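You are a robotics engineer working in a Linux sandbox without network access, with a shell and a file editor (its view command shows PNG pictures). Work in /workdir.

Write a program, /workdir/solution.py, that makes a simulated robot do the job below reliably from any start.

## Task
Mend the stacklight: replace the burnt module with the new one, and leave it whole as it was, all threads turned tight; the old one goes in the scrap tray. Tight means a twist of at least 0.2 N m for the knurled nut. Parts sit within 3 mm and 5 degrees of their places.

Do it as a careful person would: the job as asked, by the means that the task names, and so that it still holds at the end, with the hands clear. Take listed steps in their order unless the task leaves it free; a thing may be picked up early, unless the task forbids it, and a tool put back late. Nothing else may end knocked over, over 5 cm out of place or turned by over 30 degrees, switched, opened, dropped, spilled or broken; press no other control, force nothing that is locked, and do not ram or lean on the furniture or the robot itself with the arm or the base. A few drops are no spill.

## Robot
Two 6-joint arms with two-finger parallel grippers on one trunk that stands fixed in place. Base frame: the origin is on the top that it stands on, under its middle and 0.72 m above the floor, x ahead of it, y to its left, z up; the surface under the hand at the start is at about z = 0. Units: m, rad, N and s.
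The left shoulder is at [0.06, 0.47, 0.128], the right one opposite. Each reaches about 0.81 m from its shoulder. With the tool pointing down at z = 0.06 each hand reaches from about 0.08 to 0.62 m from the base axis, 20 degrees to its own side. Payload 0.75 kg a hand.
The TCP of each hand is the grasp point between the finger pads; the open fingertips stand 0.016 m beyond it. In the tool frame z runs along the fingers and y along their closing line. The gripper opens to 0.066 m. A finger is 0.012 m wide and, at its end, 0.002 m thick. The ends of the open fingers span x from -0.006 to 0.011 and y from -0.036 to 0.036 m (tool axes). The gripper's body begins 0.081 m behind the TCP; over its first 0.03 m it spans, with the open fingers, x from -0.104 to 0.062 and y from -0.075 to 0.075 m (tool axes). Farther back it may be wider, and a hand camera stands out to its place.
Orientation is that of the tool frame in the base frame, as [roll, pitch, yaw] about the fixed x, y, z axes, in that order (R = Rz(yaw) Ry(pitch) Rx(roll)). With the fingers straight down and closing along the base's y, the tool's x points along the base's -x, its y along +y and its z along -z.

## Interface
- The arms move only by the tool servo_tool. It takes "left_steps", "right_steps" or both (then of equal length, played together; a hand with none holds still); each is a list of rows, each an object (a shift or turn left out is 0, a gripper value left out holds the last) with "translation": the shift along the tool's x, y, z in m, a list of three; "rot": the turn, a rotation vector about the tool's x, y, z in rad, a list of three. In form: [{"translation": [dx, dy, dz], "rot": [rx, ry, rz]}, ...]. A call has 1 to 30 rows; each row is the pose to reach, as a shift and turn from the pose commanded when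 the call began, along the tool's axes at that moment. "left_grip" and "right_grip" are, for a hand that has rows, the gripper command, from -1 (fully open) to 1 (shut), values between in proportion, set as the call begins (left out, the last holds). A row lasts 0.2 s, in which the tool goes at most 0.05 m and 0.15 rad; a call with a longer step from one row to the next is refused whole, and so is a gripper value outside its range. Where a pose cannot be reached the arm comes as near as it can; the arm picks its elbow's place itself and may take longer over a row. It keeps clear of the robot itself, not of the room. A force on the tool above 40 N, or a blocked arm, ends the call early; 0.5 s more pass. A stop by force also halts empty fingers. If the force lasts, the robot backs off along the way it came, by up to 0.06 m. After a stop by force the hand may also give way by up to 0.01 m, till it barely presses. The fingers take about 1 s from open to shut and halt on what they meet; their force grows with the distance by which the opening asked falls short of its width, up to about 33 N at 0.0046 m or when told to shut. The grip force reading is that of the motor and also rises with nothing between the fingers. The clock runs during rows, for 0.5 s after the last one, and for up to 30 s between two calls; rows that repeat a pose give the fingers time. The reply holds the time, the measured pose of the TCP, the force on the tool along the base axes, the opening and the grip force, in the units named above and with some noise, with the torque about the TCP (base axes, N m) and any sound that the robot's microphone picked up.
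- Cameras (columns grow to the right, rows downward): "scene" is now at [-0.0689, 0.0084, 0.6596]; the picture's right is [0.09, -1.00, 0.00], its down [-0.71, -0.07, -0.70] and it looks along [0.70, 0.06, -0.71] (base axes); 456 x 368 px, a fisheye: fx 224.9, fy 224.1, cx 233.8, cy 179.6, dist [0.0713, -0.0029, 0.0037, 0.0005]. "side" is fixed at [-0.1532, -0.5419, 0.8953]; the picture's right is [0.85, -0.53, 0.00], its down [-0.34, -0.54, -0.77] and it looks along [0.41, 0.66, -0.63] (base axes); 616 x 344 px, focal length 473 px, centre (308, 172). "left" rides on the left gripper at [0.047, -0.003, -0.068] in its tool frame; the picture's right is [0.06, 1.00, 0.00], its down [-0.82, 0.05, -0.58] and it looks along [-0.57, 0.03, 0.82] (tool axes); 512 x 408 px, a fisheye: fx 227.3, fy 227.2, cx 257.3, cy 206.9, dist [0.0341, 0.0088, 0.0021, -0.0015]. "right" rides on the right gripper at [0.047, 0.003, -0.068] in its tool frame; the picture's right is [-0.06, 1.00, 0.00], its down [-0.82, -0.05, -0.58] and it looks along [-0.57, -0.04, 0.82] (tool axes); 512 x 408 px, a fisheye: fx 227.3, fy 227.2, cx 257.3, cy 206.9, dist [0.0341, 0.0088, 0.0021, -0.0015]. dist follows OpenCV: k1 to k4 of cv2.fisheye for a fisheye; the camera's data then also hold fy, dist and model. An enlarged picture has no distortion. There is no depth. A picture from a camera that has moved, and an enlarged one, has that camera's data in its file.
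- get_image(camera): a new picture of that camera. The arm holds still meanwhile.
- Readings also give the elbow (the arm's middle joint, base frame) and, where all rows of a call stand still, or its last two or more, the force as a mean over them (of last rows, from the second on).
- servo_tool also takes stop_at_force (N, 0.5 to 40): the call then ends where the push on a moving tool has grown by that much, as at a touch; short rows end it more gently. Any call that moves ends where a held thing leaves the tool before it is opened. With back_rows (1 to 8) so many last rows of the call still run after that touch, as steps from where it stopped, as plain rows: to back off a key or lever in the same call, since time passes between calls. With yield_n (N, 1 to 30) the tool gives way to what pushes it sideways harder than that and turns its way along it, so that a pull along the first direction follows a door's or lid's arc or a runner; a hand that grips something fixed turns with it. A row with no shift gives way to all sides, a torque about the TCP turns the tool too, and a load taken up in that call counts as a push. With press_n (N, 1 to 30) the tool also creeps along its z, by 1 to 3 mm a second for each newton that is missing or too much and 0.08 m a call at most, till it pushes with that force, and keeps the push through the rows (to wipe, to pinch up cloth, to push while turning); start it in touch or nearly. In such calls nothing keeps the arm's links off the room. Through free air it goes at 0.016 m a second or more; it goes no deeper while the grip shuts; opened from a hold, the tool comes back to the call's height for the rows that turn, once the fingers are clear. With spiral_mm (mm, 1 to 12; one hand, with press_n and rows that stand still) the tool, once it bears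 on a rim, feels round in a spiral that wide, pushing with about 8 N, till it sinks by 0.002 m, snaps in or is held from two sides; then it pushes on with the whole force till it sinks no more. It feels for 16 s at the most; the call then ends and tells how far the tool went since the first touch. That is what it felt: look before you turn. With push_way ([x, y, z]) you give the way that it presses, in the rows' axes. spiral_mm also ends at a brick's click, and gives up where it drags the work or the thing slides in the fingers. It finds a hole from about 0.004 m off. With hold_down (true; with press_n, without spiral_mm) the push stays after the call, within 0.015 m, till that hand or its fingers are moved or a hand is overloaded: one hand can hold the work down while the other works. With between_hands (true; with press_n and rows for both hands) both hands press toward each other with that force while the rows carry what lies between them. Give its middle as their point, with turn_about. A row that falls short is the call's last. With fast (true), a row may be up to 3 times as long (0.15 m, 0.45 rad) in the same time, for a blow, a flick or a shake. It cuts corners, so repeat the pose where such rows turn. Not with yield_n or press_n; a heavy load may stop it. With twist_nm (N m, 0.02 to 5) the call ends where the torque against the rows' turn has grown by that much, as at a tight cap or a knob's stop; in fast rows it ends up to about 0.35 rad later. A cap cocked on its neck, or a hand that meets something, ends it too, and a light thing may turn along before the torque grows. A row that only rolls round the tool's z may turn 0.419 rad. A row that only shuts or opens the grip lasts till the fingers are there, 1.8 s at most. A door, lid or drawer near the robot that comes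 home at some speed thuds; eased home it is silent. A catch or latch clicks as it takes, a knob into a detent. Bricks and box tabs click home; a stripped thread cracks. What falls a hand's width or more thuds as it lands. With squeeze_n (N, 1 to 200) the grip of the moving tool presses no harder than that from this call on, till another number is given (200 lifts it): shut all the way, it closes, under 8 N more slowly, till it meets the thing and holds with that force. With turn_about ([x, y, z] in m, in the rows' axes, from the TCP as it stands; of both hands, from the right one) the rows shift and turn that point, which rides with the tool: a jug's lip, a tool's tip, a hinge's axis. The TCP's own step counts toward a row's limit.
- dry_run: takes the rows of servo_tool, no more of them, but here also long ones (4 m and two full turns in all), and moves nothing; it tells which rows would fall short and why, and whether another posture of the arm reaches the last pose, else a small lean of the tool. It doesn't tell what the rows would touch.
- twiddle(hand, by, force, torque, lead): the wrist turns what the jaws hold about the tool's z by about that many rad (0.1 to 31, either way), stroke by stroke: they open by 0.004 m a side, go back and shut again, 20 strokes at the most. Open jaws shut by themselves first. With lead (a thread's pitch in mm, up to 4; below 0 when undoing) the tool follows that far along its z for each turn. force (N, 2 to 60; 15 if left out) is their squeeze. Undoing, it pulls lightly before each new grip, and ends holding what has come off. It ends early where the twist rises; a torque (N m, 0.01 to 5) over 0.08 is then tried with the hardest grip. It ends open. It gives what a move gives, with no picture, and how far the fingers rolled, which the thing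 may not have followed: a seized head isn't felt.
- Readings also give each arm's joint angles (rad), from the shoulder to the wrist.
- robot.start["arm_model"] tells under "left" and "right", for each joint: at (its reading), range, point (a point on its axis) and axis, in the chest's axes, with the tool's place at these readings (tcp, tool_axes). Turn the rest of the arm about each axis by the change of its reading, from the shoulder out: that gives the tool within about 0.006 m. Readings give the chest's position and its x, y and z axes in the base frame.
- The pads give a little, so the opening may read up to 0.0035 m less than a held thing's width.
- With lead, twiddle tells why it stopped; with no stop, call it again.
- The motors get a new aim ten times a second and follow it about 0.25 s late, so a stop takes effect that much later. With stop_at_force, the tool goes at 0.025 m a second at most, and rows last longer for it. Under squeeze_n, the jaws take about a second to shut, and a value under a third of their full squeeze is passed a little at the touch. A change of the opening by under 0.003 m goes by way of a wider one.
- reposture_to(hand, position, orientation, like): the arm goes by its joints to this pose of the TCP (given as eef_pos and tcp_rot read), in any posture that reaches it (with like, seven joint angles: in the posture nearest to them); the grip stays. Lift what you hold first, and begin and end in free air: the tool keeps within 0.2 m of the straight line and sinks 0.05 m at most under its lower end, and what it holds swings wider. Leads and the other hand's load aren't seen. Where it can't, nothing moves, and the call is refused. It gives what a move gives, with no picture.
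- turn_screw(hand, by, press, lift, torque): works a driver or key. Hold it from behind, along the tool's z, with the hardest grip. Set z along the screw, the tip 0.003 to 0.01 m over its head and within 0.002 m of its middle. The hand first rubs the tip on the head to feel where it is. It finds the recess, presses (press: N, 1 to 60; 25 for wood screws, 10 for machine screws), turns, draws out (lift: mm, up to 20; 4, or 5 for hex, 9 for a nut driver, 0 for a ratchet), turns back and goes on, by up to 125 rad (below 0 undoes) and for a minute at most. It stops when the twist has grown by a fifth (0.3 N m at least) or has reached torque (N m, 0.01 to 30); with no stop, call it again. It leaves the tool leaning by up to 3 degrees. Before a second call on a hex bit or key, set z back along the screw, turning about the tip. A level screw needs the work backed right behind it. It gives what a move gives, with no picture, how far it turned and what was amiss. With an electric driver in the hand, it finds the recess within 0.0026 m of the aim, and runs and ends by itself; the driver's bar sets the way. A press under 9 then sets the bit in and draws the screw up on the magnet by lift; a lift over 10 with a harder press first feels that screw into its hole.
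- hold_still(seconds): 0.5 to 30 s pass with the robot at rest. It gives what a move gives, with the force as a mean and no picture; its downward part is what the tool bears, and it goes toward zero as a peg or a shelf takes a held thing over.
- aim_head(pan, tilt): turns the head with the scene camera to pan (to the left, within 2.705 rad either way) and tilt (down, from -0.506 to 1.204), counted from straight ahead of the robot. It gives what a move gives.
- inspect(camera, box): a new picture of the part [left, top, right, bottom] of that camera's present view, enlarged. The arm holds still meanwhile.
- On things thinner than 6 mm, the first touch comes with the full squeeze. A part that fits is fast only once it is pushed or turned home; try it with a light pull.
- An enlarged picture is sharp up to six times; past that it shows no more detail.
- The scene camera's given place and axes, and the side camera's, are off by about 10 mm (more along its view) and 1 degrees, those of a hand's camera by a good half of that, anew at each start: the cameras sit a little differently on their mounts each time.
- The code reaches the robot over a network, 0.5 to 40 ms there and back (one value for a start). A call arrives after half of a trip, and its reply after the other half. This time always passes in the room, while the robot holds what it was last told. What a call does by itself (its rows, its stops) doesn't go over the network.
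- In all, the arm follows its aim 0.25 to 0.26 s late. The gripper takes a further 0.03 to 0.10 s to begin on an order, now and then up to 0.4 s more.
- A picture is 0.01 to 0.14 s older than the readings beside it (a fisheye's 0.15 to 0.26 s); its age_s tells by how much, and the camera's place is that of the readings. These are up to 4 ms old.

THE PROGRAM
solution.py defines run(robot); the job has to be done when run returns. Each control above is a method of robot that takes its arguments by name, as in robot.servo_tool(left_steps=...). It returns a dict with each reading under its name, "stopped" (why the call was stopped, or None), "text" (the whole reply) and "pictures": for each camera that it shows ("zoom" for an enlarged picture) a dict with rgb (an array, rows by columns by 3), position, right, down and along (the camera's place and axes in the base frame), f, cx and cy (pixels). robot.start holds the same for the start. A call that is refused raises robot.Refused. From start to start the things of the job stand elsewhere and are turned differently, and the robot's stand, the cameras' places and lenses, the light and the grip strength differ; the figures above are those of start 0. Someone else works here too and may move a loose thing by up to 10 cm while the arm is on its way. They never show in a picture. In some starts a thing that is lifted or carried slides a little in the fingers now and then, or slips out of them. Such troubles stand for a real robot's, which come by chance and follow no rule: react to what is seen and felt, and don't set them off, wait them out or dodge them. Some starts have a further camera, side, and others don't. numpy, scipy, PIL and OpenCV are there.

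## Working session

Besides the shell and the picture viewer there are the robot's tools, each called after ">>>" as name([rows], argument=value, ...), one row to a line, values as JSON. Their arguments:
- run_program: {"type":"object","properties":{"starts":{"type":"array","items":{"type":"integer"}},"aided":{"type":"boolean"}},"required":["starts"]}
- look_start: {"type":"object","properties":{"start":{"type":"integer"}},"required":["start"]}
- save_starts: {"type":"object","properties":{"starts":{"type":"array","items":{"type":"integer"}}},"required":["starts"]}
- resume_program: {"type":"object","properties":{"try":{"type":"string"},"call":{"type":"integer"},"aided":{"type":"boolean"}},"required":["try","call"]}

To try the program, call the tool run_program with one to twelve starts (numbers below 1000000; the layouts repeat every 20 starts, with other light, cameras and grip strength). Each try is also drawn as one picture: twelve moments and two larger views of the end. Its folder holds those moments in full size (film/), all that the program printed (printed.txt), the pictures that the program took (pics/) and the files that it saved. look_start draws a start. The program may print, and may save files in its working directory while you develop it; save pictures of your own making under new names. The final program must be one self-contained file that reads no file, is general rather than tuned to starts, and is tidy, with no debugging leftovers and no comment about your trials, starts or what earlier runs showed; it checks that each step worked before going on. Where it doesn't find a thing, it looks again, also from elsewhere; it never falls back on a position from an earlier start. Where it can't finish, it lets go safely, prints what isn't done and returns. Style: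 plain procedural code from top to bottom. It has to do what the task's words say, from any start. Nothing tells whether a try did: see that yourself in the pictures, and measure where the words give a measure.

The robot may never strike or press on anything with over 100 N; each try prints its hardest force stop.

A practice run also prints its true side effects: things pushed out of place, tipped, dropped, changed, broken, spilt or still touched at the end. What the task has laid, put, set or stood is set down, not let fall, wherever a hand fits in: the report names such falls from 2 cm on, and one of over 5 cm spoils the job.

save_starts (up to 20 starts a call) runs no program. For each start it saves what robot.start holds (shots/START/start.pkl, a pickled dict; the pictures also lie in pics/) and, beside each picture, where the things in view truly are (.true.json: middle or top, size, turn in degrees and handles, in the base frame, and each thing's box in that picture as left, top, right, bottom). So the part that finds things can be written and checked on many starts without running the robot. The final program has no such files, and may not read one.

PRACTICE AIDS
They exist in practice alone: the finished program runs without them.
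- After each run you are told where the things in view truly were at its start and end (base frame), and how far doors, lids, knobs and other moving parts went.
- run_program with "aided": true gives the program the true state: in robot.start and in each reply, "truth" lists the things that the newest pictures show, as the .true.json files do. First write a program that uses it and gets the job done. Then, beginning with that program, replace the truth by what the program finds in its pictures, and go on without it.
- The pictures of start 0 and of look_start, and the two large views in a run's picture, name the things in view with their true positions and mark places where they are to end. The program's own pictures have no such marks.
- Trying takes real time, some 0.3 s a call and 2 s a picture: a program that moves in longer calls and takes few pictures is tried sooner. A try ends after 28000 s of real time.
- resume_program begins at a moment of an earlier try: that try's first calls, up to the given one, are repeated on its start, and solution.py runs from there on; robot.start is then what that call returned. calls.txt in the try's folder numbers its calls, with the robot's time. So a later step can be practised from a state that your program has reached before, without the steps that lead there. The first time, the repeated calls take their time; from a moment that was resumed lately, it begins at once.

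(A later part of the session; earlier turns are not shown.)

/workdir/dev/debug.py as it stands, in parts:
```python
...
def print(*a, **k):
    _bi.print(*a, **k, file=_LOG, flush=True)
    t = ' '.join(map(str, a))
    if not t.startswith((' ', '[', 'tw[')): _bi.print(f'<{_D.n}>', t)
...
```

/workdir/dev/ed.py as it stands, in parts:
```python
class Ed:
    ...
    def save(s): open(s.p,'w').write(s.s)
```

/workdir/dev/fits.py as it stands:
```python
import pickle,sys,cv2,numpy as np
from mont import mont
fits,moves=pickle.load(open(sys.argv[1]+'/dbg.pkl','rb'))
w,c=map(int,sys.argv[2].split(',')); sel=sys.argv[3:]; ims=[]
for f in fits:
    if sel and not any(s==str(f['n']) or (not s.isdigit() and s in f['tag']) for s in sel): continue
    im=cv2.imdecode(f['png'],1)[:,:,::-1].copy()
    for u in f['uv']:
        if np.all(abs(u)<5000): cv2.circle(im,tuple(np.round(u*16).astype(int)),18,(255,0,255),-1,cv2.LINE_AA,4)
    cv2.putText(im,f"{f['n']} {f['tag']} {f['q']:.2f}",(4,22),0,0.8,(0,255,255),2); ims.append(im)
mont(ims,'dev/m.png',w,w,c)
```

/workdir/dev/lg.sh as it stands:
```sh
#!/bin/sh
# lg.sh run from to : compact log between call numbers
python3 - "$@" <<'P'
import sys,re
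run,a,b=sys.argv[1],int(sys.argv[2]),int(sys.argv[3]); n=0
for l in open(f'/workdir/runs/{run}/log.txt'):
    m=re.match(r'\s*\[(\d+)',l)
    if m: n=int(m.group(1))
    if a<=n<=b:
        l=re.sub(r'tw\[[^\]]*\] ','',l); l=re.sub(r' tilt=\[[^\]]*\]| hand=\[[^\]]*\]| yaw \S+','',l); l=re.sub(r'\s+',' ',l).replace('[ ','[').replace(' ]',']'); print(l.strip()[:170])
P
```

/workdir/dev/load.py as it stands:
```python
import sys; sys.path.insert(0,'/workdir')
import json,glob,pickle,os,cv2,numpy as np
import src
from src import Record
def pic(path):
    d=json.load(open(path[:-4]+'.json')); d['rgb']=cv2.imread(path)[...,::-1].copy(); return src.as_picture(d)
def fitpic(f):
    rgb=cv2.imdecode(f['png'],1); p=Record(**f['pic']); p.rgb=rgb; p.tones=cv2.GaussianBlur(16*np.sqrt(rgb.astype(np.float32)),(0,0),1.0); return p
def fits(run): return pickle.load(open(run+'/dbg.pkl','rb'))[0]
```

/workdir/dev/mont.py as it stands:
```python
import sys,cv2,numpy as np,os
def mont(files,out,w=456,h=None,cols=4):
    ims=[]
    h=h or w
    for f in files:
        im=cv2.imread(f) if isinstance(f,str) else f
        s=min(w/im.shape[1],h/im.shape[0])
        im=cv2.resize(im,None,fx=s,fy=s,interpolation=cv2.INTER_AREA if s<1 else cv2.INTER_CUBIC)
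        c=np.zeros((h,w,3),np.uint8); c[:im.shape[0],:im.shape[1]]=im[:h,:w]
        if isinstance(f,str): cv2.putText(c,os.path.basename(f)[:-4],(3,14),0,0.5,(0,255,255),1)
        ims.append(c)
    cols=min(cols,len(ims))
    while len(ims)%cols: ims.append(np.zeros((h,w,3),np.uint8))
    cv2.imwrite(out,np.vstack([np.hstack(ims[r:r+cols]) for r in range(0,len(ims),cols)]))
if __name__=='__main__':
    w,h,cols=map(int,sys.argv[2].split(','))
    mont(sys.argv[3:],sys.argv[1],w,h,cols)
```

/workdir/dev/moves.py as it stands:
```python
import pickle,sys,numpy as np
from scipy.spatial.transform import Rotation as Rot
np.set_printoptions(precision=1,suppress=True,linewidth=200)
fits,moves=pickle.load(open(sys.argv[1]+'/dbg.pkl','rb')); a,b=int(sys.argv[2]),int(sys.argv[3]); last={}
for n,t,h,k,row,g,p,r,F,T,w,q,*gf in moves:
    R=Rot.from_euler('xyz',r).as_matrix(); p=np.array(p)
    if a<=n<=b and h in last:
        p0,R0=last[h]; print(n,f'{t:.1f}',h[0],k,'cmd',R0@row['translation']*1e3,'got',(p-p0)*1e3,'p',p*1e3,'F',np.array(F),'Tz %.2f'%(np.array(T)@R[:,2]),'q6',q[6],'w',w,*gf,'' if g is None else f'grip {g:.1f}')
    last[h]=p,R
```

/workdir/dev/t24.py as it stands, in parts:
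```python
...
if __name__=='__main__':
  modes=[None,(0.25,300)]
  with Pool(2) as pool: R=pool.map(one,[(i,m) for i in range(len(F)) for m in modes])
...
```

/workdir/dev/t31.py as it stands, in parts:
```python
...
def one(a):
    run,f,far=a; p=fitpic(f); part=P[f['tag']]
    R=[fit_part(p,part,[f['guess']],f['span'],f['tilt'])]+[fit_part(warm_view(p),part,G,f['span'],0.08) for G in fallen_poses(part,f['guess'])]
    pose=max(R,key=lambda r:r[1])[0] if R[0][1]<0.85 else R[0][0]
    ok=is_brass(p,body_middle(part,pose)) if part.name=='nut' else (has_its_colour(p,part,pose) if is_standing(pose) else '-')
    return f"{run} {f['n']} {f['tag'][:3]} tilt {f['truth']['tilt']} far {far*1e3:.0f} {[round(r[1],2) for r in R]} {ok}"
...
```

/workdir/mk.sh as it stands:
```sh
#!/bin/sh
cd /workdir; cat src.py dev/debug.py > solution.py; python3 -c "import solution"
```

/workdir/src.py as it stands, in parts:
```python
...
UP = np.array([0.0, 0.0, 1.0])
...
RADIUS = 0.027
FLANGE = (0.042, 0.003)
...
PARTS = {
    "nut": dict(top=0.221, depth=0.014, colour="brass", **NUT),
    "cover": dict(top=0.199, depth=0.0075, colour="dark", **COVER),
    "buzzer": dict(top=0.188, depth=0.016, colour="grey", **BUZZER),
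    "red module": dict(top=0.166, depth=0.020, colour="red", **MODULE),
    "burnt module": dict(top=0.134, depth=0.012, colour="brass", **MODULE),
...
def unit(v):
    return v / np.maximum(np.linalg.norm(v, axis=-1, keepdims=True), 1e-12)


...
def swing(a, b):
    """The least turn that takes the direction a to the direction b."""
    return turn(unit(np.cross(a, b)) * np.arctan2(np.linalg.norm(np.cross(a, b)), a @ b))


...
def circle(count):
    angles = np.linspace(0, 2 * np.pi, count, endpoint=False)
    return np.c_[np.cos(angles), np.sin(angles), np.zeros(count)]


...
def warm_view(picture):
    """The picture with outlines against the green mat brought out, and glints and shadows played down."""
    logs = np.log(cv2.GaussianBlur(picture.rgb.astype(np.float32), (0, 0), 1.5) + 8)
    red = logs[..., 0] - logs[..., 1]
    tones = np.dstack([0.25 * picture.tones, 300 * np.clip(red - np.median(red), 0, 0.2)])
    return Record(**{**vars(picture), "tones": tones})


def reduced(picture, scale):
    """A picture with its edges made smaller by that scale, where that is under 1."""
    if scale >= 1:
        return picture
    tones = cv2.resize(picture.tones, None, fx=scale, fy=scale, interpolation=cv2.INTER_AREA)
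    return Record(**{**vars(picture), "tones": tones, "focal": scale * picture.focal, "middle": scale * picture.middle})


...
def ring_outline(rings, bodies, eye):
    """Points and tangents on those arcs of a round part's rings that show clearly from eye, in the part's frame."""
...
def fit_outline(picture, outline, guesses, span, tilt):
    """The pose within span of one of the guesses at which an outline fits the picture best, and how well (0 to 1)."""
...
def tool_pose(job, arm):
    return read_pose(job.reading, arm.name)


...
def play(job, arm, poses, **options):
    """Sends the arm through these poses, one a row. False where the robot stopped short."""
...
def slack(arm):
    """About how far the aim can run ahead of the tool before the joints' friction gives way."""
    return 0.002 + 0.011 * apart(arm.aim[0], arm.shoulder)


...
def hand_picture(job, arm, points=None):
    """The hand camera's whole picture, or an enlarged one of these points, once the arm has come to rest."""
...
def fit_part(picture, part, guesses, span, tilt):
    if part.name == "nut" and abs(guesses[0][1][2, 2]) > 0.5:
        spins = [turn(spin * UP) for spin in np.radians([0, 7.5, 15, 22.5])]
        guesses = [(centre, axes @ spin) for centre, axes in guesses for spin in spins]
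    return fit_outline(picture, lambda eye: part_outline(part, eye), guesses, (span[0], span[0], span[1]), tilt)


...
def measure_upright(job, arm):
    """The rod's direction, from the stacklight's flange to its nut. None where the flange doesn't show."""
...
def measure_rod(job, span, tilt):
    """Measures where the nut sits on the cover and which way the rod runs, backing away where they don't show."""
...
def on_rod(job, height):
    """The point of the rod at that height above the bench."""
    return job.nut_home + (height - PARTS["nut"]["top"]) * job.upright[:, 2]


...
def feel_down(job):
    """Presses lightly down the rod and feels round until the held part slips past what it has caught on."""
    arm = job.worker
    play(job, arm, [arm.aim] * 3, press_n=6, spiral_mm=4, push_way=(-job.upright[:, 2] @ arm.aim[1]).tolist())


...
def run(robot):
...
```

View /workdir/dev/m.png

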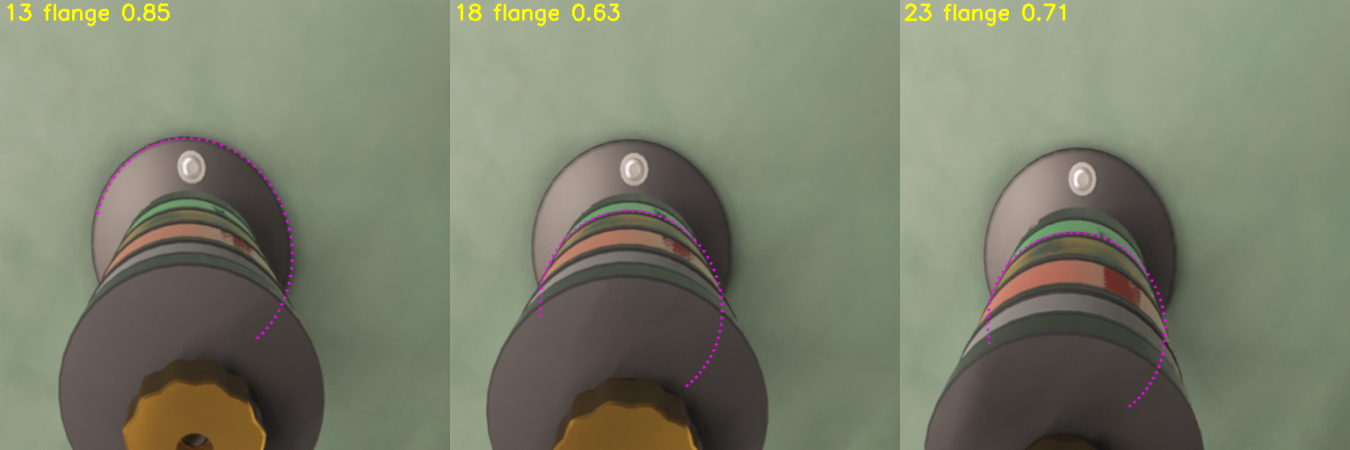

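```bash
cd /workdir && python3 - <<'P'
from dev.ed import Ed
e=Ed()
e.rep('def warm_view(','def reduced(','''def against_mat(picture, detail):
    """The picture with outlines against the green mat brought out, and only that share of all other edges."""
    logs = np.log(cv2.GaussianBlur(picture.rgb.astype(np.float32), (0, 0), 1.5) + 8)
    red = logs[..., 0] - logs[..., 1]
    unlike = cv2.morphologyEx(np.minimum(abs(red - np.median(red)), 0.16), cv2.MORPH_CLOSE, np.ones((5, 5), np.uint8))
    return Record(**{**vars(picture), "tones": np.dstack([detail * picture.tones, 350 * unlike])})


''')
e.sub('fit_part(warm_view(picture), part,','fit_part(against_mat(picture, 0.25), part,')
e.rep('def measure_upright(','def measure_rod(','''def measure_upright(job, arm):
    """The rod's direction, from the stacklight's flange to its nut. None where the flange doesn't show."""
    below = PARTS["nut"]["top"] - FLANGE[1]
    flange, column = [(FLANGE[0], below)], [(RADIUS + 0.001, below)]
    picture = against_mat(hand_picture(job, arm, on_rod(job, FLANGE[1]) + (FLANGE[0] + 0.03) * circle(12)), 0)
    upright = job.upright
    for span in (0.03, 0.005):
        (centre, axes), support = fit_outline(picture, lambda eye: ring_outline(flange, column, eye),
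                                              [(job.nut_home, upright)], (span, span, 0.002), 1e-3)
        upright = swing(UP, unit(job.nut_home - centre + below * axes[:, 2]))
    return upright if support > 0.6 else None


''')
e.sub('''    play(job, arm, [arm.aim] * 3, press_n=6, spiral_mm=4, push_way=(-job.upright[:, 2] @ arm.aim[1]).tolist())
''','''    if play(job, arm, [arm.aim] * 3, press_n=6, spiral_mm=4, push_way=(-job.upright[:, 2] @ arm.aim[1]).tolist()):
        arm.aim = (tool_pose(job, arm)[0] - slack(arm) * job.upright[:, 2], arm.aim[1])
''')
e.sub('''    """Presses lightly down the rod and feels round until the held part slips past what it has caught on."""
''','''    """Presses lightly down the rod and feels round until the held part slips past what it has caught on.

    The robot moves the aim along by itself here, and leaves it a little below the tool.
    """
''')
e.sub('''        feel_down(job)
        lead = 0.0
''','''        feel_down(job)
        lead = slack(arm)
''')
e.save()
P
cat > dev/t35.py <<'P'
from load import *
from src import *
import src
from multiprocessing import Pool
np.set_printoptions(precision=1,suppress=True,linewidth=200)
R=sorted(glob.glob('runs/023_start*')+glob.glob('runs/028_start*')+glob.glob('runs/029_start*')+glob.glob('runs/030_start*'))
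def one(run):
    ff=fits(run); job=Record(upright=np.eye(3)); out=run[5:]; n=0
    for a,f in zip(ff,ff[1:]):
        if f['tag']!='flange' or n>2: continue
        if a['tag']=='nut': job.nut_home=a['c']
        p=fitpic(f); src.hand_picture=lambda *a:p; n+=1
        f0=src.fit_outline; Q=[]
        def g(*a): r=f0(*a); Q.append(r[1]); return r
        src.fit_outline=g; u=src.measure_upright(job,None); src.fit_outline=f0
        old=unit(job.nut_home-f['c']+0.218*f['R'][:,2])
        out+=f" | {np.degrees(old[:2])}>{u is not None and np.degrees(u[:2,2])} {Q[0]:.2f} {Q[1]:.2f}"
        if u is not None: job.upright=u
    return out
if __name__=='__main__':
    with Pool(2) as pool: print('\n'.join(pool.map(one,R,1)))
P
python3 dev/t35.py | sed 's/  */ /g; s/\[ /[/g'
```

```text
023_start1 | [-0.5 3.4]>[-0.6 3.5] 0.89 0.91 | [-0.7 3.6]>[-0.4 3.6] 0.88 0.88 | [-0.6 3.5]>[-0.3 3.6] 0.90 0.90
023_start13 | [0.6 1.6]>[1. 1.6] 0.85 1.00 | [1.1 1.5]>[1.1 1.5] 1.00 1.00 | [0.7 1.7]>[0.9 1.7] 1.00 1.00
023_start2 | [-1.6 -0.9]>[-1.5 -0.8] 0.94 1.00 | [-1.7 -0.8]>[-1.5 -0.7] 1.00 1.00 | [-1.6 -0.7]>[-1.6 -0.6] 1.00 1.00
023_start4 | [-0.1 0.2]>[0.1 0.3] 0.87 0.87 | [-0.2 0.2]>[0.1 0.4] 0.89 0.89 | [-0. 0.]>[0.2 0.1] 0.89 0.89
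023_start7 | [-1.5 -1.9]>[-1.2 -1.7] 0.98 1.00 | [-1.4 -1.9]>[-1.2 -1.8] 1.00 1.00 | [-1.4 -2. ]>[-1.2 -1.9] 1.00 1.00
023_start9 | [2.7 -1. ]>[2.6 -0.9] 1.00 1.00 | [2.1 -0.7]>[2.3 -0.6] 1.00 1.00 | [2.3 -0.8]>[2.4 -0.7] 1.00 1.00
028_start0 | [0.1 -0.1]>[0. -0.] 1.00 1.00 | [-0. 0.]>[-0. 0.1] 1.00 1.00 | [-0. 0.1]>[-0.1 0.1] 1.00 1.00
028_start16 | [0.6 0.5]>[0.8 0.6] 1.00 1.00 | [1.1 0.4]>[1. 0.5] 1.00 1.00 | [0.7 0.7]>[0.8 0.8] 1.00 1.00
028_start6 | [2.3 2.9]>[2.4 3. ] 0.85 1.00 | [2.2 3.1]>[2.3 3.3] 1.00 1.00 | [2.2 3.1]>[2.2 3.2] 1.00 1.00
028_start9 | [2.3 -0.8]>[2.5 -0.7] 1.00 1.00 | [2.2 -0.7]>[2.4 -0.6] 1.00 1.00 | [2.2 -0.7]>[2.4 -0.6] 1.00 1.00
029_start10 | [-2.1 -3.6]>[-2.1 -3.6] 0.86 1.00 | [-2.1 -3.7]>[-1.9 -3.6] 1.00 1.00 | [-2.1 -3.7]>[-1.8 -3.6] 1.00 1.00
029_start11 | [-4.9 -2.5]>[-4.7 -2.2] 0.88 1.00 | [-5.2 -1.5]>[-5. -1.4] 0.96 1.00 | [-5.3 -1.5]>[-5.1 -1.3] 1.00 1.00
029_start12 | [1. 1.8]>[1.1 1.9] 0.90 1.00 | [1.1 2. ]>[1. 2.1] 1.00 1.00 | [1.1 1.7]>[1.3 1.8] 1.00 1.00
029_start14
029_start17 | [-1.2 0.5]>[-1.1 0.7] 0.98 1.00 | [-1.4 0.8]>[-1.2 0.9] 1.00 1.00 | [-1. 0.6]>[-1.1 0.7] 1.00 1.00
029_start18 | [0.1 0.9]>[0.4 0.9] 0.93 1.00 | [0.5 0.6]>[0.5 0.7] 1.00 1.00 | [0.5 0.6]>[0.5 0.7] 1.00 1.00
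029_start19 | [4.6 1.5]>[4.8 1.6] 0.85 1.00 | [4.7 1.8]>[4.6 1.9] 1.00 1.00 | [4.8 1.7]>[4.8 1.8] 1.00 1.00
029_start9 | [2.7 -0.9]>[2.6 -0.7] 1.00 1.00 | [2.2 -0.7]>[2.3 -0.6] 1.00 1.00 | [2.3 -0.6]>[2.4 -0.6] 1.00 1.00
030_start14 | [-3. -0.6]>[-2.8 -0.4] 0.93 1.00 | [-3.1 -0.7]>[-2.8 -0.5] 1.00 1.00 | [-3.1 -0.8]>[-2.8 -0.6] 1.00 1.00
030_start19 | [4.6 1.5]>[4.8 1.6] 0.85 1.00 | [1.3 7.2]>[4.7 1.8] 1.00 1.00 | [0.9 8.3]>[4.7 1.8] 1.00 1.00
030_start21 | [0.2 3.7]>[0. 3.7] 0.80 0.90 | [-0. 3.5]>[-0.1 3.7] 0.90 0.90 | [-0. 3.5]>[-0.2 3.7] 0.91 0.91
030_start24 | [-0.1 -0.8]>[-0. -0.6] 0.89 0.90 | [-0.2 -0.8]>[-0.1 -0.5] 0.93 0.93 | [-0.3 -0.8]>[-0.1 -0.5] 0.91 0.93
030_start26 | [2.3 3.5]>[2.5 3.7] 0.89 1.00 | [2.6 3.6]>[2.5 3.7] 1.00 1.00 | [2.3 3.5]>[2.4 3.6] 1.00 1.00
030_start9 | [2.2 -0.7]>[2.3 -0.6] 1.00 1.00 | [2.1 -0.7]>[2.4 -0.6] 1.00 1.00 | [2.2 -0.6]>[2.4 -0.5] 1.00 1.00
```

```bash
cd /workdir && sed -i 's/warm_view(p)/against_mat(p,0.25)/' dev/t24.py dev/t31.py && sed -i 's/modes=\[None,(0.25,300)\]/modes=[(0.25,300)]/; s/    if is_standing(g): r=max.*/    if is_standing(g): r=fit_loose(fitpic(f),part,g,f["span"])/; s/^    g=f\[.guess.\]/    g=f["guess"]\n    if not is_standing(g): return "-"/' dev/t24.py && python3 dev/t24.py | grep -v -- "-$"; ./mk.sh
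```

```text
150 nut 71 0.78 [-0.  2. -3.]      70
284 new 90 0.80 [-2.  1. -0.]      90
165 nut 71 0.77 [-2.  4. -1.]      73
243 nut 90 0.76 [-2.  5. -0.]      90
384 new 90 0.86 [-1.  5.  2.]      87
408 new 90 0.90 [-1.  4.  0.]      88
423 new 90 0.87 [-1.  5.  1.]      87
447 new 90 0.88 [-1.  4.  1.]      88
229 nut 71 0.75 [-4. -0.  2.]      74
315 nut 90 0.79 [-5.  0.  2.]      83
442 nut 90 0.74 [14. 12. -3.]      89
```

>>> run_program(starts=[23,25,28,29,31,35,36,39], aided=true)

```text
start 23: the program ran to its end; ended at 671 s after 569 calls; force stops 0; side effects: none; picture: runs/031_start23/film.png
truly, at the start (base frame, m): green module middle [0.266, 0.14, 0.086], turned -90.0 degrees; new module middle [0.118, 0.053, 0.016], turned 31.0 degrees; red module middle [0.266, 0.14, 0.15], turned -90.0 degrees; buzzer module middle [0.266, 0.14, 0.177], turned -90.0 degrees; stacklight cover middle [0.266, 0.14, 0.193], turned -90.0 degrees; knurled nut middle [0.266, 0.14, 0.21], turned -90.0 degrees; burnt module middle [0.266, 0.14, 0.118], turned -90.0 degrees; scrap tray top [0.274, -0.011, 0.004], turned 11.0 degrees; thumb nut middle [0.216, -0.43, 0.011], turned -90.0 degrees; flanged bush middle [0.241, -0.348, 0.018], turned -90.0 degrees; flanged bush middle [0.241, -0.292, 0.018], turned -90.0 degrees; stacklight leaflet middle [0.473, 0.12, 0.133], turned -86.0 degrees; ring gear middle [0.386, -0.27, 0.012], turned -90.0 degrees; gear set leaflet middle [0.615, -0.49, 0.133], turned -90.0 degrees; flanged bush middle [0.241, -0.236, 0.018], turned -90.0 degrees; flanged bush middle [0.241, -0.18, 0.018], turned -90.0 degrees
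truly, at the end (base frame, m): green module middle [0.266, 0.14, 0.086], turned -90.0 degrees; new module middle [0.266, 0.141, 0.118], turned -38.0 degrees; red module middle [0.266, 0.141, 0.15], turned -89.0 degrees; buzzer module middle [0.265, 0.141, 0.177], turned -108.0 degrees; stacklight cover middle [0.266, 0.141, 0.193], turned -88.0 degrees; knurled nut middle [0.266, 0.14, 0.21], turned 124.0 degrees; burnt module middle [0.28, -0.014, 0.02], turned -95.0 degrees; scrap tray top [0.274, -0.011, 0.004], turned 11.0 degrees; thumb nut middle [0.216, -0.43, 0.011], turned -90.0 degrees; flanged bush middle [0.241, -0.348, 0.018], turned -90.0 degrees; flanged bush middle [0.241, -0.292, 0.018], turned -90.0 degrees; ring gear middle [0.386, -0.27, 0.012], turned -90.0 degrees; gear set leaflet middle [0.615, -0.49, 0.133], turned -90.0 degrees; flanged bush middle [0.241, -0.236, 0.018], turned -90.0 degrees; flanged bush middle [0.241, -0.18, 0.018], turned -90.0 degrees
<568> The stacklight is mended.
<569> END t 670.5 calls 569

start 25: the program ran to its end; ended at 666 s after 537 calls; force stops 0; side effects: none; picture: runs/031_start25/film.png
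truly, at the start (base frame, m): green module middle [0.266, 0.24, 0.086], turned -90.0 degrees; new module middle [0.17, 0.055, 0.016], turned 20.0 degrees; red module middle [0.266, 0.24, 0.15], turned -90.0 degrees; buzzer module middle [0.266, 0.24, 0.177], turned -90.0 degrees; stacklight cover middle [0.266, 0.24, 0.193], turned -90.0 degrees; knurled nut middle [0.266, 0.24, 0.21], turned -90.0 degrees; burnt module middle [0.266, 0.24, 0.118], turned -90.0 degrees; scrap tray top [0.317, 0.122, 0.004], turned 180.0 degrees; thumb nut middle [0.216, -0.33, 0.011], turned -90.0 degrees; flanged bush middle [0.241, -0.248, 0.018], turned -90.0 degrees; stacklight leaflet middle [0.546, 0.359, 0.133], turned -96.0 degrees; gear set leaflet middle [0.615, -0.39, 0.133], turned -90.0 degrees; scrap tray middle [0.317, 0.122, 0.018], turned 180.0 degrees; flanged bush middle [0.241, -0.192, 0.018], turned -90.0 degrees; ring gear middle [0.386, -0.17, 0.012], turned -90.0 degrees
truly, at the end (base frame, m): green module middle [0.266, 0.24, 0.086], turned -90.0 degrees; new module middle [0.265, 0.239, 0.118], turned 37.0 degrees; red module middle [0.265, 0.24, 0.15], turned -88.0 degrees; buzzer module middle [0.265, 0.239, 0.177], turned -87.0 degrees; stacklight cover middle [0.266, 0.239, 0.193], turned -89.0 degrees; knurled nut middle [0.266, 0.24, 0.21], turned 130.0 degrees; burnt module middle [0.316, 0.115, 0.02], turned -82.0 degrees; scrap tray top [0.317, 0.122, 0.004], turned 180.0 degrees; thumb nut middle [0.216, -0.33, 0.011], turned -90.0 degrees; stacklight leaflet middle [0.546, 0.359, 0.133], turned -96.0 degrees; flanged bush middle [0.241, -0.248, 0.018], turned -90.0 degrees; gear set leaflet middle [0.615, -0.39, 0.133], turned -90.0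 degrees; flanged bush middle [0.241, -0.192, 0.018], turned -90.0 degrees; ring gear middle [0.386, -0.17, 0.012], turned -90.0 degrees
<536> The stacklight is mended.
<537> END t 665.8 calls 537

start 28: the program ran to its end; ended at 655 s after 567 calls; force stops 0; side effects: none; picture: runs/031_start28/film.png
truly, at the start (base frame, m): green module middle [0.316, 0.24, 0.086], turned -90.0 degrees; new module middle [0.184, 0.086, 0.016], turned -101.0 degrees; red module middle [0.316, 0.24, 0.15], turned -90.0 degrees; buzzer module middle [0.316, 0.24, 0.177], turned -90.0 degrees; stacklight cover middle [0.316, 0.24, 0.193], turned -90.0 degrees; knurled nut middle [0.316, 0.24, 0.21], turned -90.0 degrees; burnt module middle [0.316, 0.24, 0.118], turned -90.0 degrees; scrap tray top [0.391, 0.085, 0.004], turned -90.0 degrees; thumb nut middle [0.266, -0.33, 0.011], turned -90.0 degrees; flanged bush middle [0.291, -0.248, 0.018], turned -90.0 degrees; flanged bush middle [0.291, -0.192, 0.018], turned -90.0 degrees; socket middle [0.066, 0.18, 0.014], turned -96.0 degrees; gear set leaflet middle [0.665, -0.39, 0.133], turned -90.0 degrees
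truly, at the end (base frame, m): green module middle [0.316, 0.24, 0.086], turned -90.0 degrees; new module middle [0.315, 0.24, 0.118], turned -59.0 degrees; red module middle [0.315, 0.239, 0.15], turned -91.0 degrees; buzzer module middle [0.316, 0.239, 0.177], turned -89.0 degrees; stacklight cover middle [0.316, 0.239, 0.193], turned -89.0 degrees; knurled nut middle [0.316, 0.24, 0.21], turned 151.0 degrees; burnt module middle [0.392, 0.084, 0.02], turned -110.0 degrees; scrap tray top [0.391, 0.085, 0.004], turned -90.0 degrees; thumb nut middle [0.266, -0.33, 0.011], turned -90.0 degrees; flanged bush middle [0.291, -0.248, 0.018], turned -90.0 degrees; flanged bush middle [0.291, -0.192, 0.018], turned -90.0 degrees; gear set leaflet middle [0.665, -0.39, 0.133], turned -90.0 degrees
<566> The stacklight is mended.
<567> END t 654.5 calls 567

start 29: the program ran to its end; ended at 932 s after 709 calls; force stops 0; side effects: none; picture: runs/031_start29/film.png
truly, at the start (base frame, m): green module middle [0.316, -0.01, 0.086], turned -90.0 degrees; new module middle [0.394, 0.034, 0.016], turned 146.0 degrees; red module middle [0.316, -0.01, 0.15], turned -90.0 degrees; buzzer module middle [0.316, -0.01, 0.177], turned -90.0 degrees; stacklight cover middle [0.316, -0.01, 0.193], turned -90.0 degrees; knurled nut middle [0.316, -0.01, 0.21], turned -90.0 degrees; burnt module middle [0.316, -0.01, 0.118], turned -90.0 degrees; scrap tray top [0.258, -0.129, 0.004], turned 88.0 degrees; flanged bush middle [0.291, -0.498, 0.018], turned -90.0 degrees; flanged bush middle [0.291, -0.442, 0.018], turned -90.0 degrees; flanged bush middle [0.291, -0.386, 0.018], turned -90.0 degrees; thumb nut middle [0.266, -0.58, 0.011], turned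 -90.0 degrees; flanged bush middle [0.291, -0.33, 0.018], turned -90.0 degrees; ring gear middle [0.436, -0.42, 0.012], turned -90.0 degrees
truly, at the end (base frame, m): green module middle [0.317, -0.011, 0.086], turned -94.0 degrees; new module middle [0.316, -0.011, 0.118], turned -44.0 degrees; red module middle [0.316, -0.011, 0.15], turned -47.0 degrees; buzzer module middle [0.316, -0.011, 0.177], turned -113.0 degrees; stacklight cover middle [0.317, -0.01, 0.193], turned 118.0 degrees; knurled nut middle [0.316, -0.01, 0.21], turned -134.0 degrees; burnt module middle [0.264, -0.129, 0.02], turned -95.0 degrees; scrap tray top [0.258, -0.129, 0.004], turned 88.0 degrees; flanged bush middle [0.291, -0.498, 0.018], turned -90.0 degrees; flanged bush middle [0.291, -0.442, 0.018], turned -90.0 degrees; flanged bush middle [0.291, -0.386, 0.018], turned -90.0 degrees; thumb nut middle [0.266, -0.58, 0.011], turned -90.0 degrees; ring gear middle [0.436, -0.42, 0.012], turned -90.0 degrees; flanged bush middle [0.291, -0.33, 0.018], turned -90.0 degrees
<707> The stacklight is mended.
<709> END t 931.6 calls 709

start 31: the program ran to its end; ended at 714 s after 591 calls; force stops 0; side effects: none; picture: runs/031_start31/film.png
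truly, at the start (base frame, m): green module middle [0.266, 0.14, 0.086], turned -90.0 degrees; new module middle [0.404, 0.161, 0.016], turned 88.0 degrees; red module middle [0.266, 0.14, 0.15], turned -90.0 degrees; buzzer module middle [0.266, 0.14, 0.177], turned -90.0 degrees; stacklight cover middle [0.266, 0.14, 0.193], turned -90.0 degrees; knurled nut middle [0.266, 0.14, 0.21], turned -90.0 degrees; burnt module middle [0.266, 0.14, 0.118], turned -90.0 degrees; scrap tray top [0.341, -0.015, 0.004], turned -90.0 degrees; thumb nut middle [0.216, -0.43, 0.011], turned -90.0 degrees; flanged bush middle [0.241, -0.348, 0.018], turned -90.0 degrees; flanged bush middle [0.241, -0.292, 0.018], turned -90.0 degrees; ring gear middle [0.386, -0.27, 0.012], turned -90.0 degrees; gear set leaflet middle [0.615, -0.49, 0.133], turned -90.0 degrees; flanged bush middle [0.241, -0.236, 0.018], turned -90.0 degrees; flanged bush middle [0.241, -0.18, 0.018], turned -90.0 degrees; stacklight leaflet middle [0.586, 0.109, 0.133], turned -91.0 degrees
truly, at the end (base frame, m): green module middle [0.266, 0.14, 0.086], turned -90.0 degrees; new module middle [0.267, 0.14, 0.118], turned 37.0 degrees; red module middle [0.267, 0.14, 0.15], turned -95.0 degrees; buzzer module middle [0.267, 0.14, 0.177], turned -89.0 degrees; stacklight cover middle [0.267, 0.14, 0.193], turned -95.0 degrees; knurled nut middle [0.266, 0.14, 0.21], turned 109.0 degrees; burnt module middle [0.349, -0.013, 0.02], turned -17.0 degrees; scrap tray top [0.341, -0.015, 0.004], turned -90.0 degrees; thumb nut middle [0.216, -0.43, 0.011], turned -90.0 degrees; flanged bush middle [0.241, -0.348, 0.018], turned -90.0 degrees; flanged bush middle [0.241, -0.292, 0.018], turned -90.0 degrees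; ring gear middle [0.386, -0.27, 0.012], turned -90.0 degrees; gear set leaflet middle [0.615, -0.49, 0.133], turned -90.0 degrees; flanged bush middle [0.241, -0.236, 0.018], turned -90.0 degrees; flanged bush middle [0.241, -0.18, 0.018], turned -90.0 degrees
<589> The stacklight is mended.
<591> END t 714.0 calls 591

start 35: the program ran to its end; ended at 1049 s after 648 calls; force stops 0; side effects: none; picture: runs/031_start35/film.png
truly, at the start (base frame, m): green module middle [0.266, 0.19, 0.086], turned -90.0 degrees; new module middle [0.198, 0.198, 0.016], turned -143.0 degrees; red module middle [0.266, 0.19, 0.15], turned -90.0 degrees; buzzer module middle [0.266, 0.19, 0.177], turned -90.0 degrees; stacklight cover middle [0.266, 0.19, 0.193], turned -90.0 degrees; knurled nut middle [0.266, 0.19, 0.21], turned -90.0 degrees; burnt module middle [0.266, 0.19, 0.118], turned -90.0 degrees; scrap tray top [0.325, 0.077, 0.004], turned 4.0 degrees; thumb nut middle [0.216, -0.38, 0.011], turned -90.0 degrees; flanged bush middle [0.241, -0.298, 0.018], turned -90.0 degrees; flanged bush middle [0.241, -0.242, 0.018], turned -90.0 degrees; gear set leaflet middle [0.615, -0.44, 0.133], turned -90.0 degrees; ring gear middle [0.386, -0.22, 0.012], turned -90.0 degrees; flanged bush middle [0.241, -0.186, 0.018], turned -90.0 degrees; stacklight leaflet middle [0.52, 0.129, 0.133], turned -90.0 degrees
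truly, at the end (base frame, m): green module middle [0.265, 0.189, 0.086], turned -90.0 degrees; new module middle [0.265, 0.19, 0.118], turned 0.0 degrees; red module middle [0.265, 0.19, 0.15], turned -117.0 degrees; buzzer module middle [0.265, 0.19, 0.177], turned -85.0 degrees; stacklight cover middle [0.265, 0.19, 0.194], turned -91.0 degrees; knurled nut middle [0.1, 0.266, 0.013], turned 78.0 degrees; burnt module middle [0.325, 0.079, 0.02], turned -80.0 degrees; scrap tray top [0.325, 0.077, 0.004], turned 4.0 degrees; thumb nut middle [0.216, -0.38, 0.011], turned -90.0 degrees; flanged bush middle [0.241, -0.298, 0.018], turned -90.0 degrees; flanged bush middle [0.241, -0.242, 0.018], turned -90.0 degrees; gear set leaflet middle [0.615, -0.44, 0.133], turned -90.0 degrees; ring gear middle [0.386, -0.22, 0.012], turned -90.0 degrees; flanged bush middle [0.241, -0.186, 0.018], turned -90.0 degrees
<455> Setback: the nut left the fingers.
<476> Setback: the fingers met something on the way to the nut.
<497> Setback: the fingers met something on the way to the nut.
<518> Setback: the fingers met something on the way to the nut.
<539> Setback: the fingers met something on the way to the nut.
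<560> Setback: the fingers met something on the way to the nut.
<582> Setback: the fingers met something on the way to the nut.
<597> Setback: the nut is no longer under the hand.
<618> Setback: the fingers met something on the way to the nut.
<639> Setback: the fingers met something on the way to the nut.
<647> Stopped: the nut has fallen over where no hand can turn it. Not done: screw the nut tight.
<648> END t 1048.6 calls 648

start 36: the program ran to its end; ended at 726 s after 608 calls; force stops 0; side effects: none; picture: runs/031_start36/film.png
truly, at the start (base frame, m): green module middle [0.316, 0.14, 0.086], turned -90.0 degrees; new module middle [0.225, -0.056, 0.016], turned 43.0 degrees; red module middle [0.316, 0.14, 0.15], turned -90.0 degrees; buzzer module middle [0.316, 0.14, 0.177], turned -90.0 degrees; stacklight cover middle [0.316, 0.14, 0.193], turned -90.0 degrees; knurled nut middle [0.316, 0.14, 0.21], turned -90.0 degrees; burnt module middle [0.316, 0.14, 0.118], turned -90.0 degrees; scrap tray top [0.391, -0.015, 0.004], turned -90.0 degrees; thumb nut middle [0.266, -0.43, 0.011], turned -90.0 degrees; flanged bush middle [0.291, -0.348, 0.018], turned -90.0 degrees; flanged bush middle [0.291, -0.292, 0.018], turned -90.0 degrees; flanged bush middle [0.291, -0.236, 0.018], turned -90.0 degrees; ring gear middle [0.436, -0.27, 0.012], turned -90.0 degrees; flanged bush middle [0.291, -0.18, 0.018], turned -90.0 degrees; gear set leaflet middle [0.665, -0.49, 0.133], turned -90.0 degrees; stacklight leaflet middle [0.584, 0.131, 0.133], turned -93.0 degrees
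truly, at the end (base frame, m): green module middle [0.316, 0.14, 0.086], turned -90.0 degrees; new module middle [0.316, 0.14, 0.118], turned 55.0 degrees; red module middle [0.316, 0.14, 0.15], turned -92.0 degrees; buzzer module middle [0.317, 0.14, 0.177], turned -75.0 degrees; stacklight cover middle [0.317, 0.139, 0.193], turned -92.0 degrees; knurled nut middle [0.316, 0.14, 0.21], turned 101.0 degrees; burnt module middle [0.39, -0.001, 0.02], turned -2.0 degrees; scrap tray top [0.391, -0.015, 0.004], turned -90.0 degrees; thumb nut middle [0.266, -0.43, 0.011], turned -90.0 degrees; flanged bush middle [0.291, -0.348, 0.018], turned -90.0 degrees; flanged bush middle [0.291, -0.292, 0.018], turned -90.0 degrees; flanged bush middle [0.291, -0.236, 0.018], turned -90.0 degrees; ring gear middle [0.436, -0.27, 0.012], turned -90.0 degrees; flanged bush middle [0.291, -0.18, 0.018], turned -90.0 degrees; gear set leaflet middle [0.665, -0.49, 0.133], turned -90.0 degrees
<245> Setback: the burnt module is no longer under the hand.
<606> The stacklight is mended.
<608> END t 725.8 calls 608

start 39: the program ran to its end; ended at 692 s after 560 calls; force stops 0; side effects: none; picture: runs/031_start39/film.png
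truly, at the start (base frame, m): green module middle [0.266, 0.19, 0.086], turned -90.0 degrees; new module middle [0.181, -0.028, 0.016], turned -177.0 degrees; red module middle [0.266, 0.19, 0.15], turned -90.0 degrees; buzzer module middle [0.266, 0.19, 0.177], turned -90.0 degrees; stacklight cover middle [0.266, 0.19, 0.193], turned -90.0 degrees; knurled nut middle [0.266, 0.19, 0.21], turned -90.0 degrees; burnt module middle [0.266, 0.19, 0.118], turned -90.0 degrees; scrap tray top [0.341, 0.035, 0.004], turned -90.0 degrees; thumb nut middle [0.216, -0.38, 0.011], turned -90.0 degrees; flanged bush middle [0.241, -0.298, 0.018], turned -90.0 degrees; stacklight leaflet middle [0.558, 0.304, 0.133], turned -78.0 degrees; flanged bush middle [0.241, -0.242, 0.018], turned -90.0 degrees; gear set leaflet middle [0.615, -0.44, 0.133], turned -90.0 degrees; ring gear middle [0.386, -0.22, 0.012], turned -90.0 degrees; flanged bush middle [0.241, -0.186, 0.018], turned -90.0 degrees
truly, at the end (base frame, m): green module middle [0.266, 0.19, 0.086], turned -90.0 degrees; new module middle [0.265, 0.189, 0.118], turned -162.0 degrees; red module middle [0.265, 0.19, 0.15], turned -131.0 degrees; buzzer module middle [0.265, 0.19, 0.177], turned -76.0 degrees; stacklight cover middle [0.265, 0.191, 0.193], turned -77.0 degrees; knurled nut middle [0.266, 0.19, 0.21], turned -145.0 degrees; burnt module middle [0.349, 0.034, 0.02], turned -86.0 degrees; scrap tray top [0.341, 0.035, 0.004], turned -90.0 degrees; thumb nut middle [0.216, -0.38, 0.011], turned -90.0 degrees; flanged bush middle [0.241, -0.298, 0.018], turned -90.0 degrees; flanged bush middle [0.241, -0.242, 0.018], turned -90.0 degrees; gear set leaflet middle [0.615, -0.44, 0.133], turned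 -90.0 degrees; stacklight leaflet middle [0.558, 0.304, 0.133], turned -78.0 degrees; ring gear middle [0.386, -0.22, 0.012], turned -90.0 degrees; flanged bush middle [0.241, -0.186, 0.018], turned -90.0 degrees
<559> The stacklight is mended.
<560> END t 692.5 calls 560
```

```bash
cd /workdir; dev/lg.sh 031_start35 440 500 | grep -v camera | cut -c1-150; python3 dev/moves.py runs/031_start35 453 477 | cut -c1-128; dev/lg.sh 031_start35 584 650 | grep -v "camera\|attitudes" | cut -c1-130; python3 dev/fits.py runs/031_start35 330,4 461 466 469 597
```

```text
[440] look cover q=0.91 d=[-1.6 -0.4 -3.1] true [0.265, 0.19, 0.194] tilt 0 err [-7.6 5.1 2.4]
[440] t=492.2 pick_up nut
attitudes [0.99, 0.55] axis [0.07 -0.03 1.]
[444] look nut q=0.99 d=[2.6 -2.2 0.4] true [0.106, 0.259, 0.011] tilt 0 err [-9.2 9.1 0.4]
[447] look nut q=0.99 d=[3.7 -0.9 1.1] true [0.106, 0.259, 0.011] tilt 0 err [-5.3 8.2 1.5]
[448-453] lower f0=4.3 lead=0.0 off=[0.2 -0.6 -0.2] F=[1.1, -1.0, 5.6]
Setback: the nut left the fingers.
[455] t=512.9 regain_footing nut
[457] t=515.1 pick_up nut
attitudes [0.57, 0.42, 0.73, 0.66] axis [-0.99 0.13 -0.01]
[461] look nut q=0.73 d=[-5.3 4.5 -6.5] true [0.1, 0.266, 0.013] tilt 90 err [-8.4 10.1 2.6]
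[461] t=518.5 tip_over nut
[463] t=548.1 move_fallen nut
[467] look nut q=0.91 d=[11.8 10.5 -2.2] true [0.1, 0.266, 0.013] tilt 90 err [3.4 20.9 -2.4]
[470] look nut q=0.92 d=[3.9 -1.7 0.9] true [0.1, 0.266, 0.013] tilt 90 err [7.2 18.8 -1.3]
[474] t=566.1 STOP None ["left hand out of reach, approached as far as the arm can: row 1 (row 1: the arm would meet the robot's body; short by 0.005 
[475] t=566.9 STOP None ["left hand out of reach, approached as far as the arm can: row 1 (row 1: the arm would meet the robot's body; short by 0.004 
[476] t=567.6 STOP None ["left hand out of reach, approached as far as the arm can: row 1 (row 1: the arm would meet the robot's body; short by 0.004 
[473-476] lower f0=0.0 lead=14.5 off=[0.2 0.1 27.4] F=[-0.6, -0.4, 4.7]
Setback: the fingers met something on the way to the nut.
[476] t=567.6 regain_footing nut
[478] t=570.0 pick_up nut
attitudes [0.53, 0.42, 0.71, 0.72] axis [-0.99 0.13 0.07]
[482] look nut q=0.72 d=[-7.1 5.4 -6.1] true [0.1, 0.266, 0.013] tilt 90 err [-10.2 11. 2.2]
[482] t=577.0 tip_over nut
[484] t=604.7 move_fallen nut
[488] look nut q=0.90 d=[12.2 10.6 -3.1] true [0.1, 0.266, 0.013] tilt 90 err [2. 21.9 -3.]
[491] look nut q=0.89 d=[5.2 -2.6 1.9] true [0.1, 0.266, 0.013] tilt 90 err [7.2 18.9 -0.8]
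[495] t=622.4 STOP None ["left hand out of reach, approached as far as the arm can: row 1 (row 1: the arm would meet the robot's body; short by 0.004 
[496] t=623.1 STOP None ["left hand out of reach, approached as far as the arm can: row 1 (row 1: the arm would meet the robot's body; short by 0.004 
[497] t=623.8 STOP None ["left hand out of reach, approached as far as the arm can: row 1 (row 1: the arm would meet the robot's body; short by 0.004 
[494-497] lower f0=-4.0 lead=15.3 off=[-0.2 -0.1 27.] F=[-1.5, -1.1, 2.6]
Setback: the fingers met something on the way to the nut.
[497] t=623.8 regain_footing nut
[499] t=626.5 pick_up nut
attitudes [0.45, 0.41, 0.73, 0.73] axis [-0.99 0.12 0.06]
453 510.0 l 1 cmd [-1.  -0.  -2.8] got [-1.  -0.6 -3. ] p [101.9 266.4  25.4] F [ 1.1 -1.   5.6] Tz 0.04 q6 -0.44 w 0.0664 0.1 
454 511.3 l 1 cmd [0. 0. 0.] got [-1.2  0.7 -0.9] p [100.7 267.1  24.5] F [ 1.9 -2.9  3.2] Tz -0.02 q6 -0.436 w 0.0244 33.0 grip
455 512.9 l 5 cmd [-0.5 -0.1 60. ] got [-1.6  5.8 53.6] p [ 99.1 272.9  78.1] F [ 0.2 -1.  -6.8] Tz 0.01 q6 -0.407 w 0.0175 0.2 
456 514.4 l 1 cmd [0. 0. 0.] got [-0.8 -0.2  1.2] p [ 98.3 272.7  79.3] F [ 0.5 -1.9 -4.2] Tz 0.03 q6 -0.405 w 0.0661 0.0 grip -
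457 515.1 l 1 cmd [-0.  -0.1  7. ] got [-0.1  0.1  5.8] p [ 98.2 272.8  85.1] F [-0.5 -0.6 -6.7] Tz -0.02 q6 -0.405 w 0.0661 0.1
459 517.4 l 3 cmd [-12.3   4.1  -2. ] got [-9.9 -0.5  1.9] p [ 88.3 272.3  87. ] F [ 2.1 -9.2  0. ] Tz -0.02 q6 -0.115 w 0.0661 
462 548.1 l 20 cmd [212.2 195.5 244.2] got [209.5 196.6 241.8] p [297.8 468.9 328.8] F [-5.1 -0.2 -6.9] Tz -0.02 q6 -0.007 w 0.0
464 555.3 l 30 cmd [-201.3 -175.3 -170.9] got [-197.3 -174.9 -170.2] p [100.5 294.  158.6] F [ 0.1 -0.9  3.9] Tz -0.03 q6 -0.764
465 558.0 l 11 cmd [-18.8 -17.3 -76.6] got [-18.9 -17.6 -75.5] p [ 81.6 276.4  83.1] F [-1.1 -0.6  4.1] Tz -0.04 q6 -0.876 w 0.0
468 561.2 l 4 cmd [ 11.5  11.3 -38.9] got [ 11.5  10.2 -38.6] p [ 93.1 286.6  44.5] F [-1.8 -0.3  4.4] Tz -0.04 q6 -0.782 w 0.06
471 563.6 l 1 cmd [ 3.3 -0.6  0.5] got [ 4.8  0.2 -0.8] p [ 97.9 286.8  43.7] F [-2.6 -3.7 -1.1] Tz 0.03 q6 -0.798 w 0.0661 0.0 
472 564.7 l 1 cmd [0. 0. 0.] got [-0.1 -0.1 -0.2] p [ 97.8 286.7  43.5] F [-1.9 -3.   0. ] Tz 0.02 q6 -0.796 w 0.0481 0.1 grip -
473 565.4 l 1 cmd [-0.8 -0.4 -4. ] got [-1.  -0.7 -1.2] p [ 96.8 286.   42.3] F [-0.8  0.5  5.1] Tz -0.06 q6 -0.787 w 0.0481 0.1
474 566.1 l 1 cmd [-0.   0.1 -4. ] got [ 0.   0.1 -0.1] p [ 96.8 286.1  42.2] F [-0.4 -0.7  4.7] Tz -0.02 q6 -0.787 w 0.0481 0.1
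475 566.9 l 1 cmd [-0.  0. -4.] got [ 0.1  0.1 -0.1] p [ 96.9 286.2  42.1] F [-1.  -0.5  5.1] Tz -0.04 q6 -0.787 w 0.0481 0.1 
476 567.6 l 1 cmd [-0.1 -0.  -4. ] got [ 0.   0.1 -0.1] p [ 96.9 286.3  42. ] F [-0.6 -0.4  4.7] Tz -0.04 q6 -0.787 w 0.0481 0.0
477 568.5 l 1 cmd [0. 0. 0.] got [-0.6 -0.2 -0.2] p [ 96.3 286.1  41.8] F [-0.7  0.8  4.4] Tz -0.05 q6 -0.789 w 0.0661 0.1 grip 
[584] t=853.8 pick_up nut
[588] look nut q=0.87 d=[-16.6 2.9 -7.6] true [0.1, 0.266, 0.013] tilt 90 err [-16.8 11.2 0.2]
[588] t=860.4 tip_over nut
[590] t=885.4 move_fallen nut
[594] look nut q=0.87 d=[14.5 12.7 -6.6] true [0.1, 0.266, 0.013] tilt 90 err [-2.2 24.4 -6.5]
[595] t=899.1 STOP None ["left hand out of reach, approached as far as the arm can: row 9 (row 9: the arm would meet the robot's b
[597] look nut q=0.53 REJECT d=[3.8 -4.7 -4.4] true [0.1, 0.266, 0.013] tilt 90 err [1.1 18.5 -5.7]
Setback: the nut is no longer under the hand.
[597] t=900.2 regain_footing nut
[598] t=903.6 pick_up nut
[602] look nut q=0.79 d=[-15.9 4.9 -0.3] true [0.1, 0.266, 0.013] tilt 90 err [-16.1 13.1 7.7]
[602] t=910.2 tip_over nut
[603] t=938.0 STOP None ['left hand out of reach, approached as far as the arm can: row 21 (row 21: joint 5 at its end (1 is at th
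[604] t=938.0 move_fallen nut
[608] look nut q=0.91 d=[15.6 12. -7.6] true [0.1, 0.266, 0.013] tilt 90 err [-0.4 25.7 -7.5]
[611] look nut q=0.87 d=[7.8 -5.9 5.2] true [0.1, 0.266, 0.013] tilt 90 err [6.8 19.8 3.]
[616] t=958.0 STOP None ["left hand out of reach, approached as far as the arm can: row 1 (row 1: the arm would meet the robot's b
[617] t=958.7 STOP None ["left hand out of reach, approached as far as the arm can: row 1 (row 1: the arm would meet the robot's b
[618] t=959.5 STOP None ["left hand out of reach, approached as far as the arm can: row 1 (row 1: the arm would meet the robot's b
[614-618] lower f0=-1.2 lead=14.7 off=[-0.4 -0.2 22.8] F=[-0.8, -3.2, 2.6]
Setback: the fingers met something on the way to the nut.
[618] t=959.5 regain_footing nut
[620] t=963.1 pick_up nut
[624] look nut q=0.78 d=[-16.4 5.3 -10.] true [0.1, 0.266, 0.013] tilt 90 err [-16.6 13.6 -1.4]
[624] t=969.5 tip_over nut
[625] t=997.9 STOP None ['left hand out of reach, approached as far as the arm can: row 20 (row 20: joint 5 at its end (1 is at th
[626] t=997.9 move_fallen nut
[630] look nut q=0.86 d=[19.7 15.6 -4.8] true [0.1, 0.266, 0.013] tilt 90 err [3.2 29.7 -4.9]
[633] look nut q=0.69 d=[5.2 -7.9 -2.1] true [0.1, 0.266, 0.013] tilt 90 err [7.9 22.3 -4.8]
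[636] t=1017.0 STOP None ["left hand out of reach, approached as far as the arm can: row 1 (row 1: the arm would meet the robot's 
[637] t=1017.7 STOP None ["left hand out of reach, approached as far as the arm can: row 1 (row 1: the arm would meet the robot's 
[638] t=1018.4 STOP None ["left hand out of reach, approached as far as the arm can: row 1 (row 1: the arm would meet the robot's 
[639] t=1019.1 STOP None ["left hand out of reach, approached as far as the arm can: row 1 (row 1: the arm would meet the robot's 
[636-639] lower f0=-2.8 lead=15.3 off=[1.5 0.6 27.5] F=[-3.3, -4.9, -1.2]
Setback: the fingers met something on the way to the nut.
[639] t=1019.1 regain_footing nut
[641] t=1022.7 pick_up nut
[645] look nut q=0.70 d=[-14.7 10.8 -9.8] true [0.1, 0.266, 0.013] tilt 90 err [-14.9 19.2 -1.5]
[645] t=1028.7 tip_over nut
[646] t=1047.8 STOP None ['left hand out of reach, approached as far as the arm can: row 19 (row 19: joint 5 at its end (1 is at t
Stopped: the nut has fallen over where no hand can turn it. Not done: screw the nut tight.
END t 1048.6 calls 648
```

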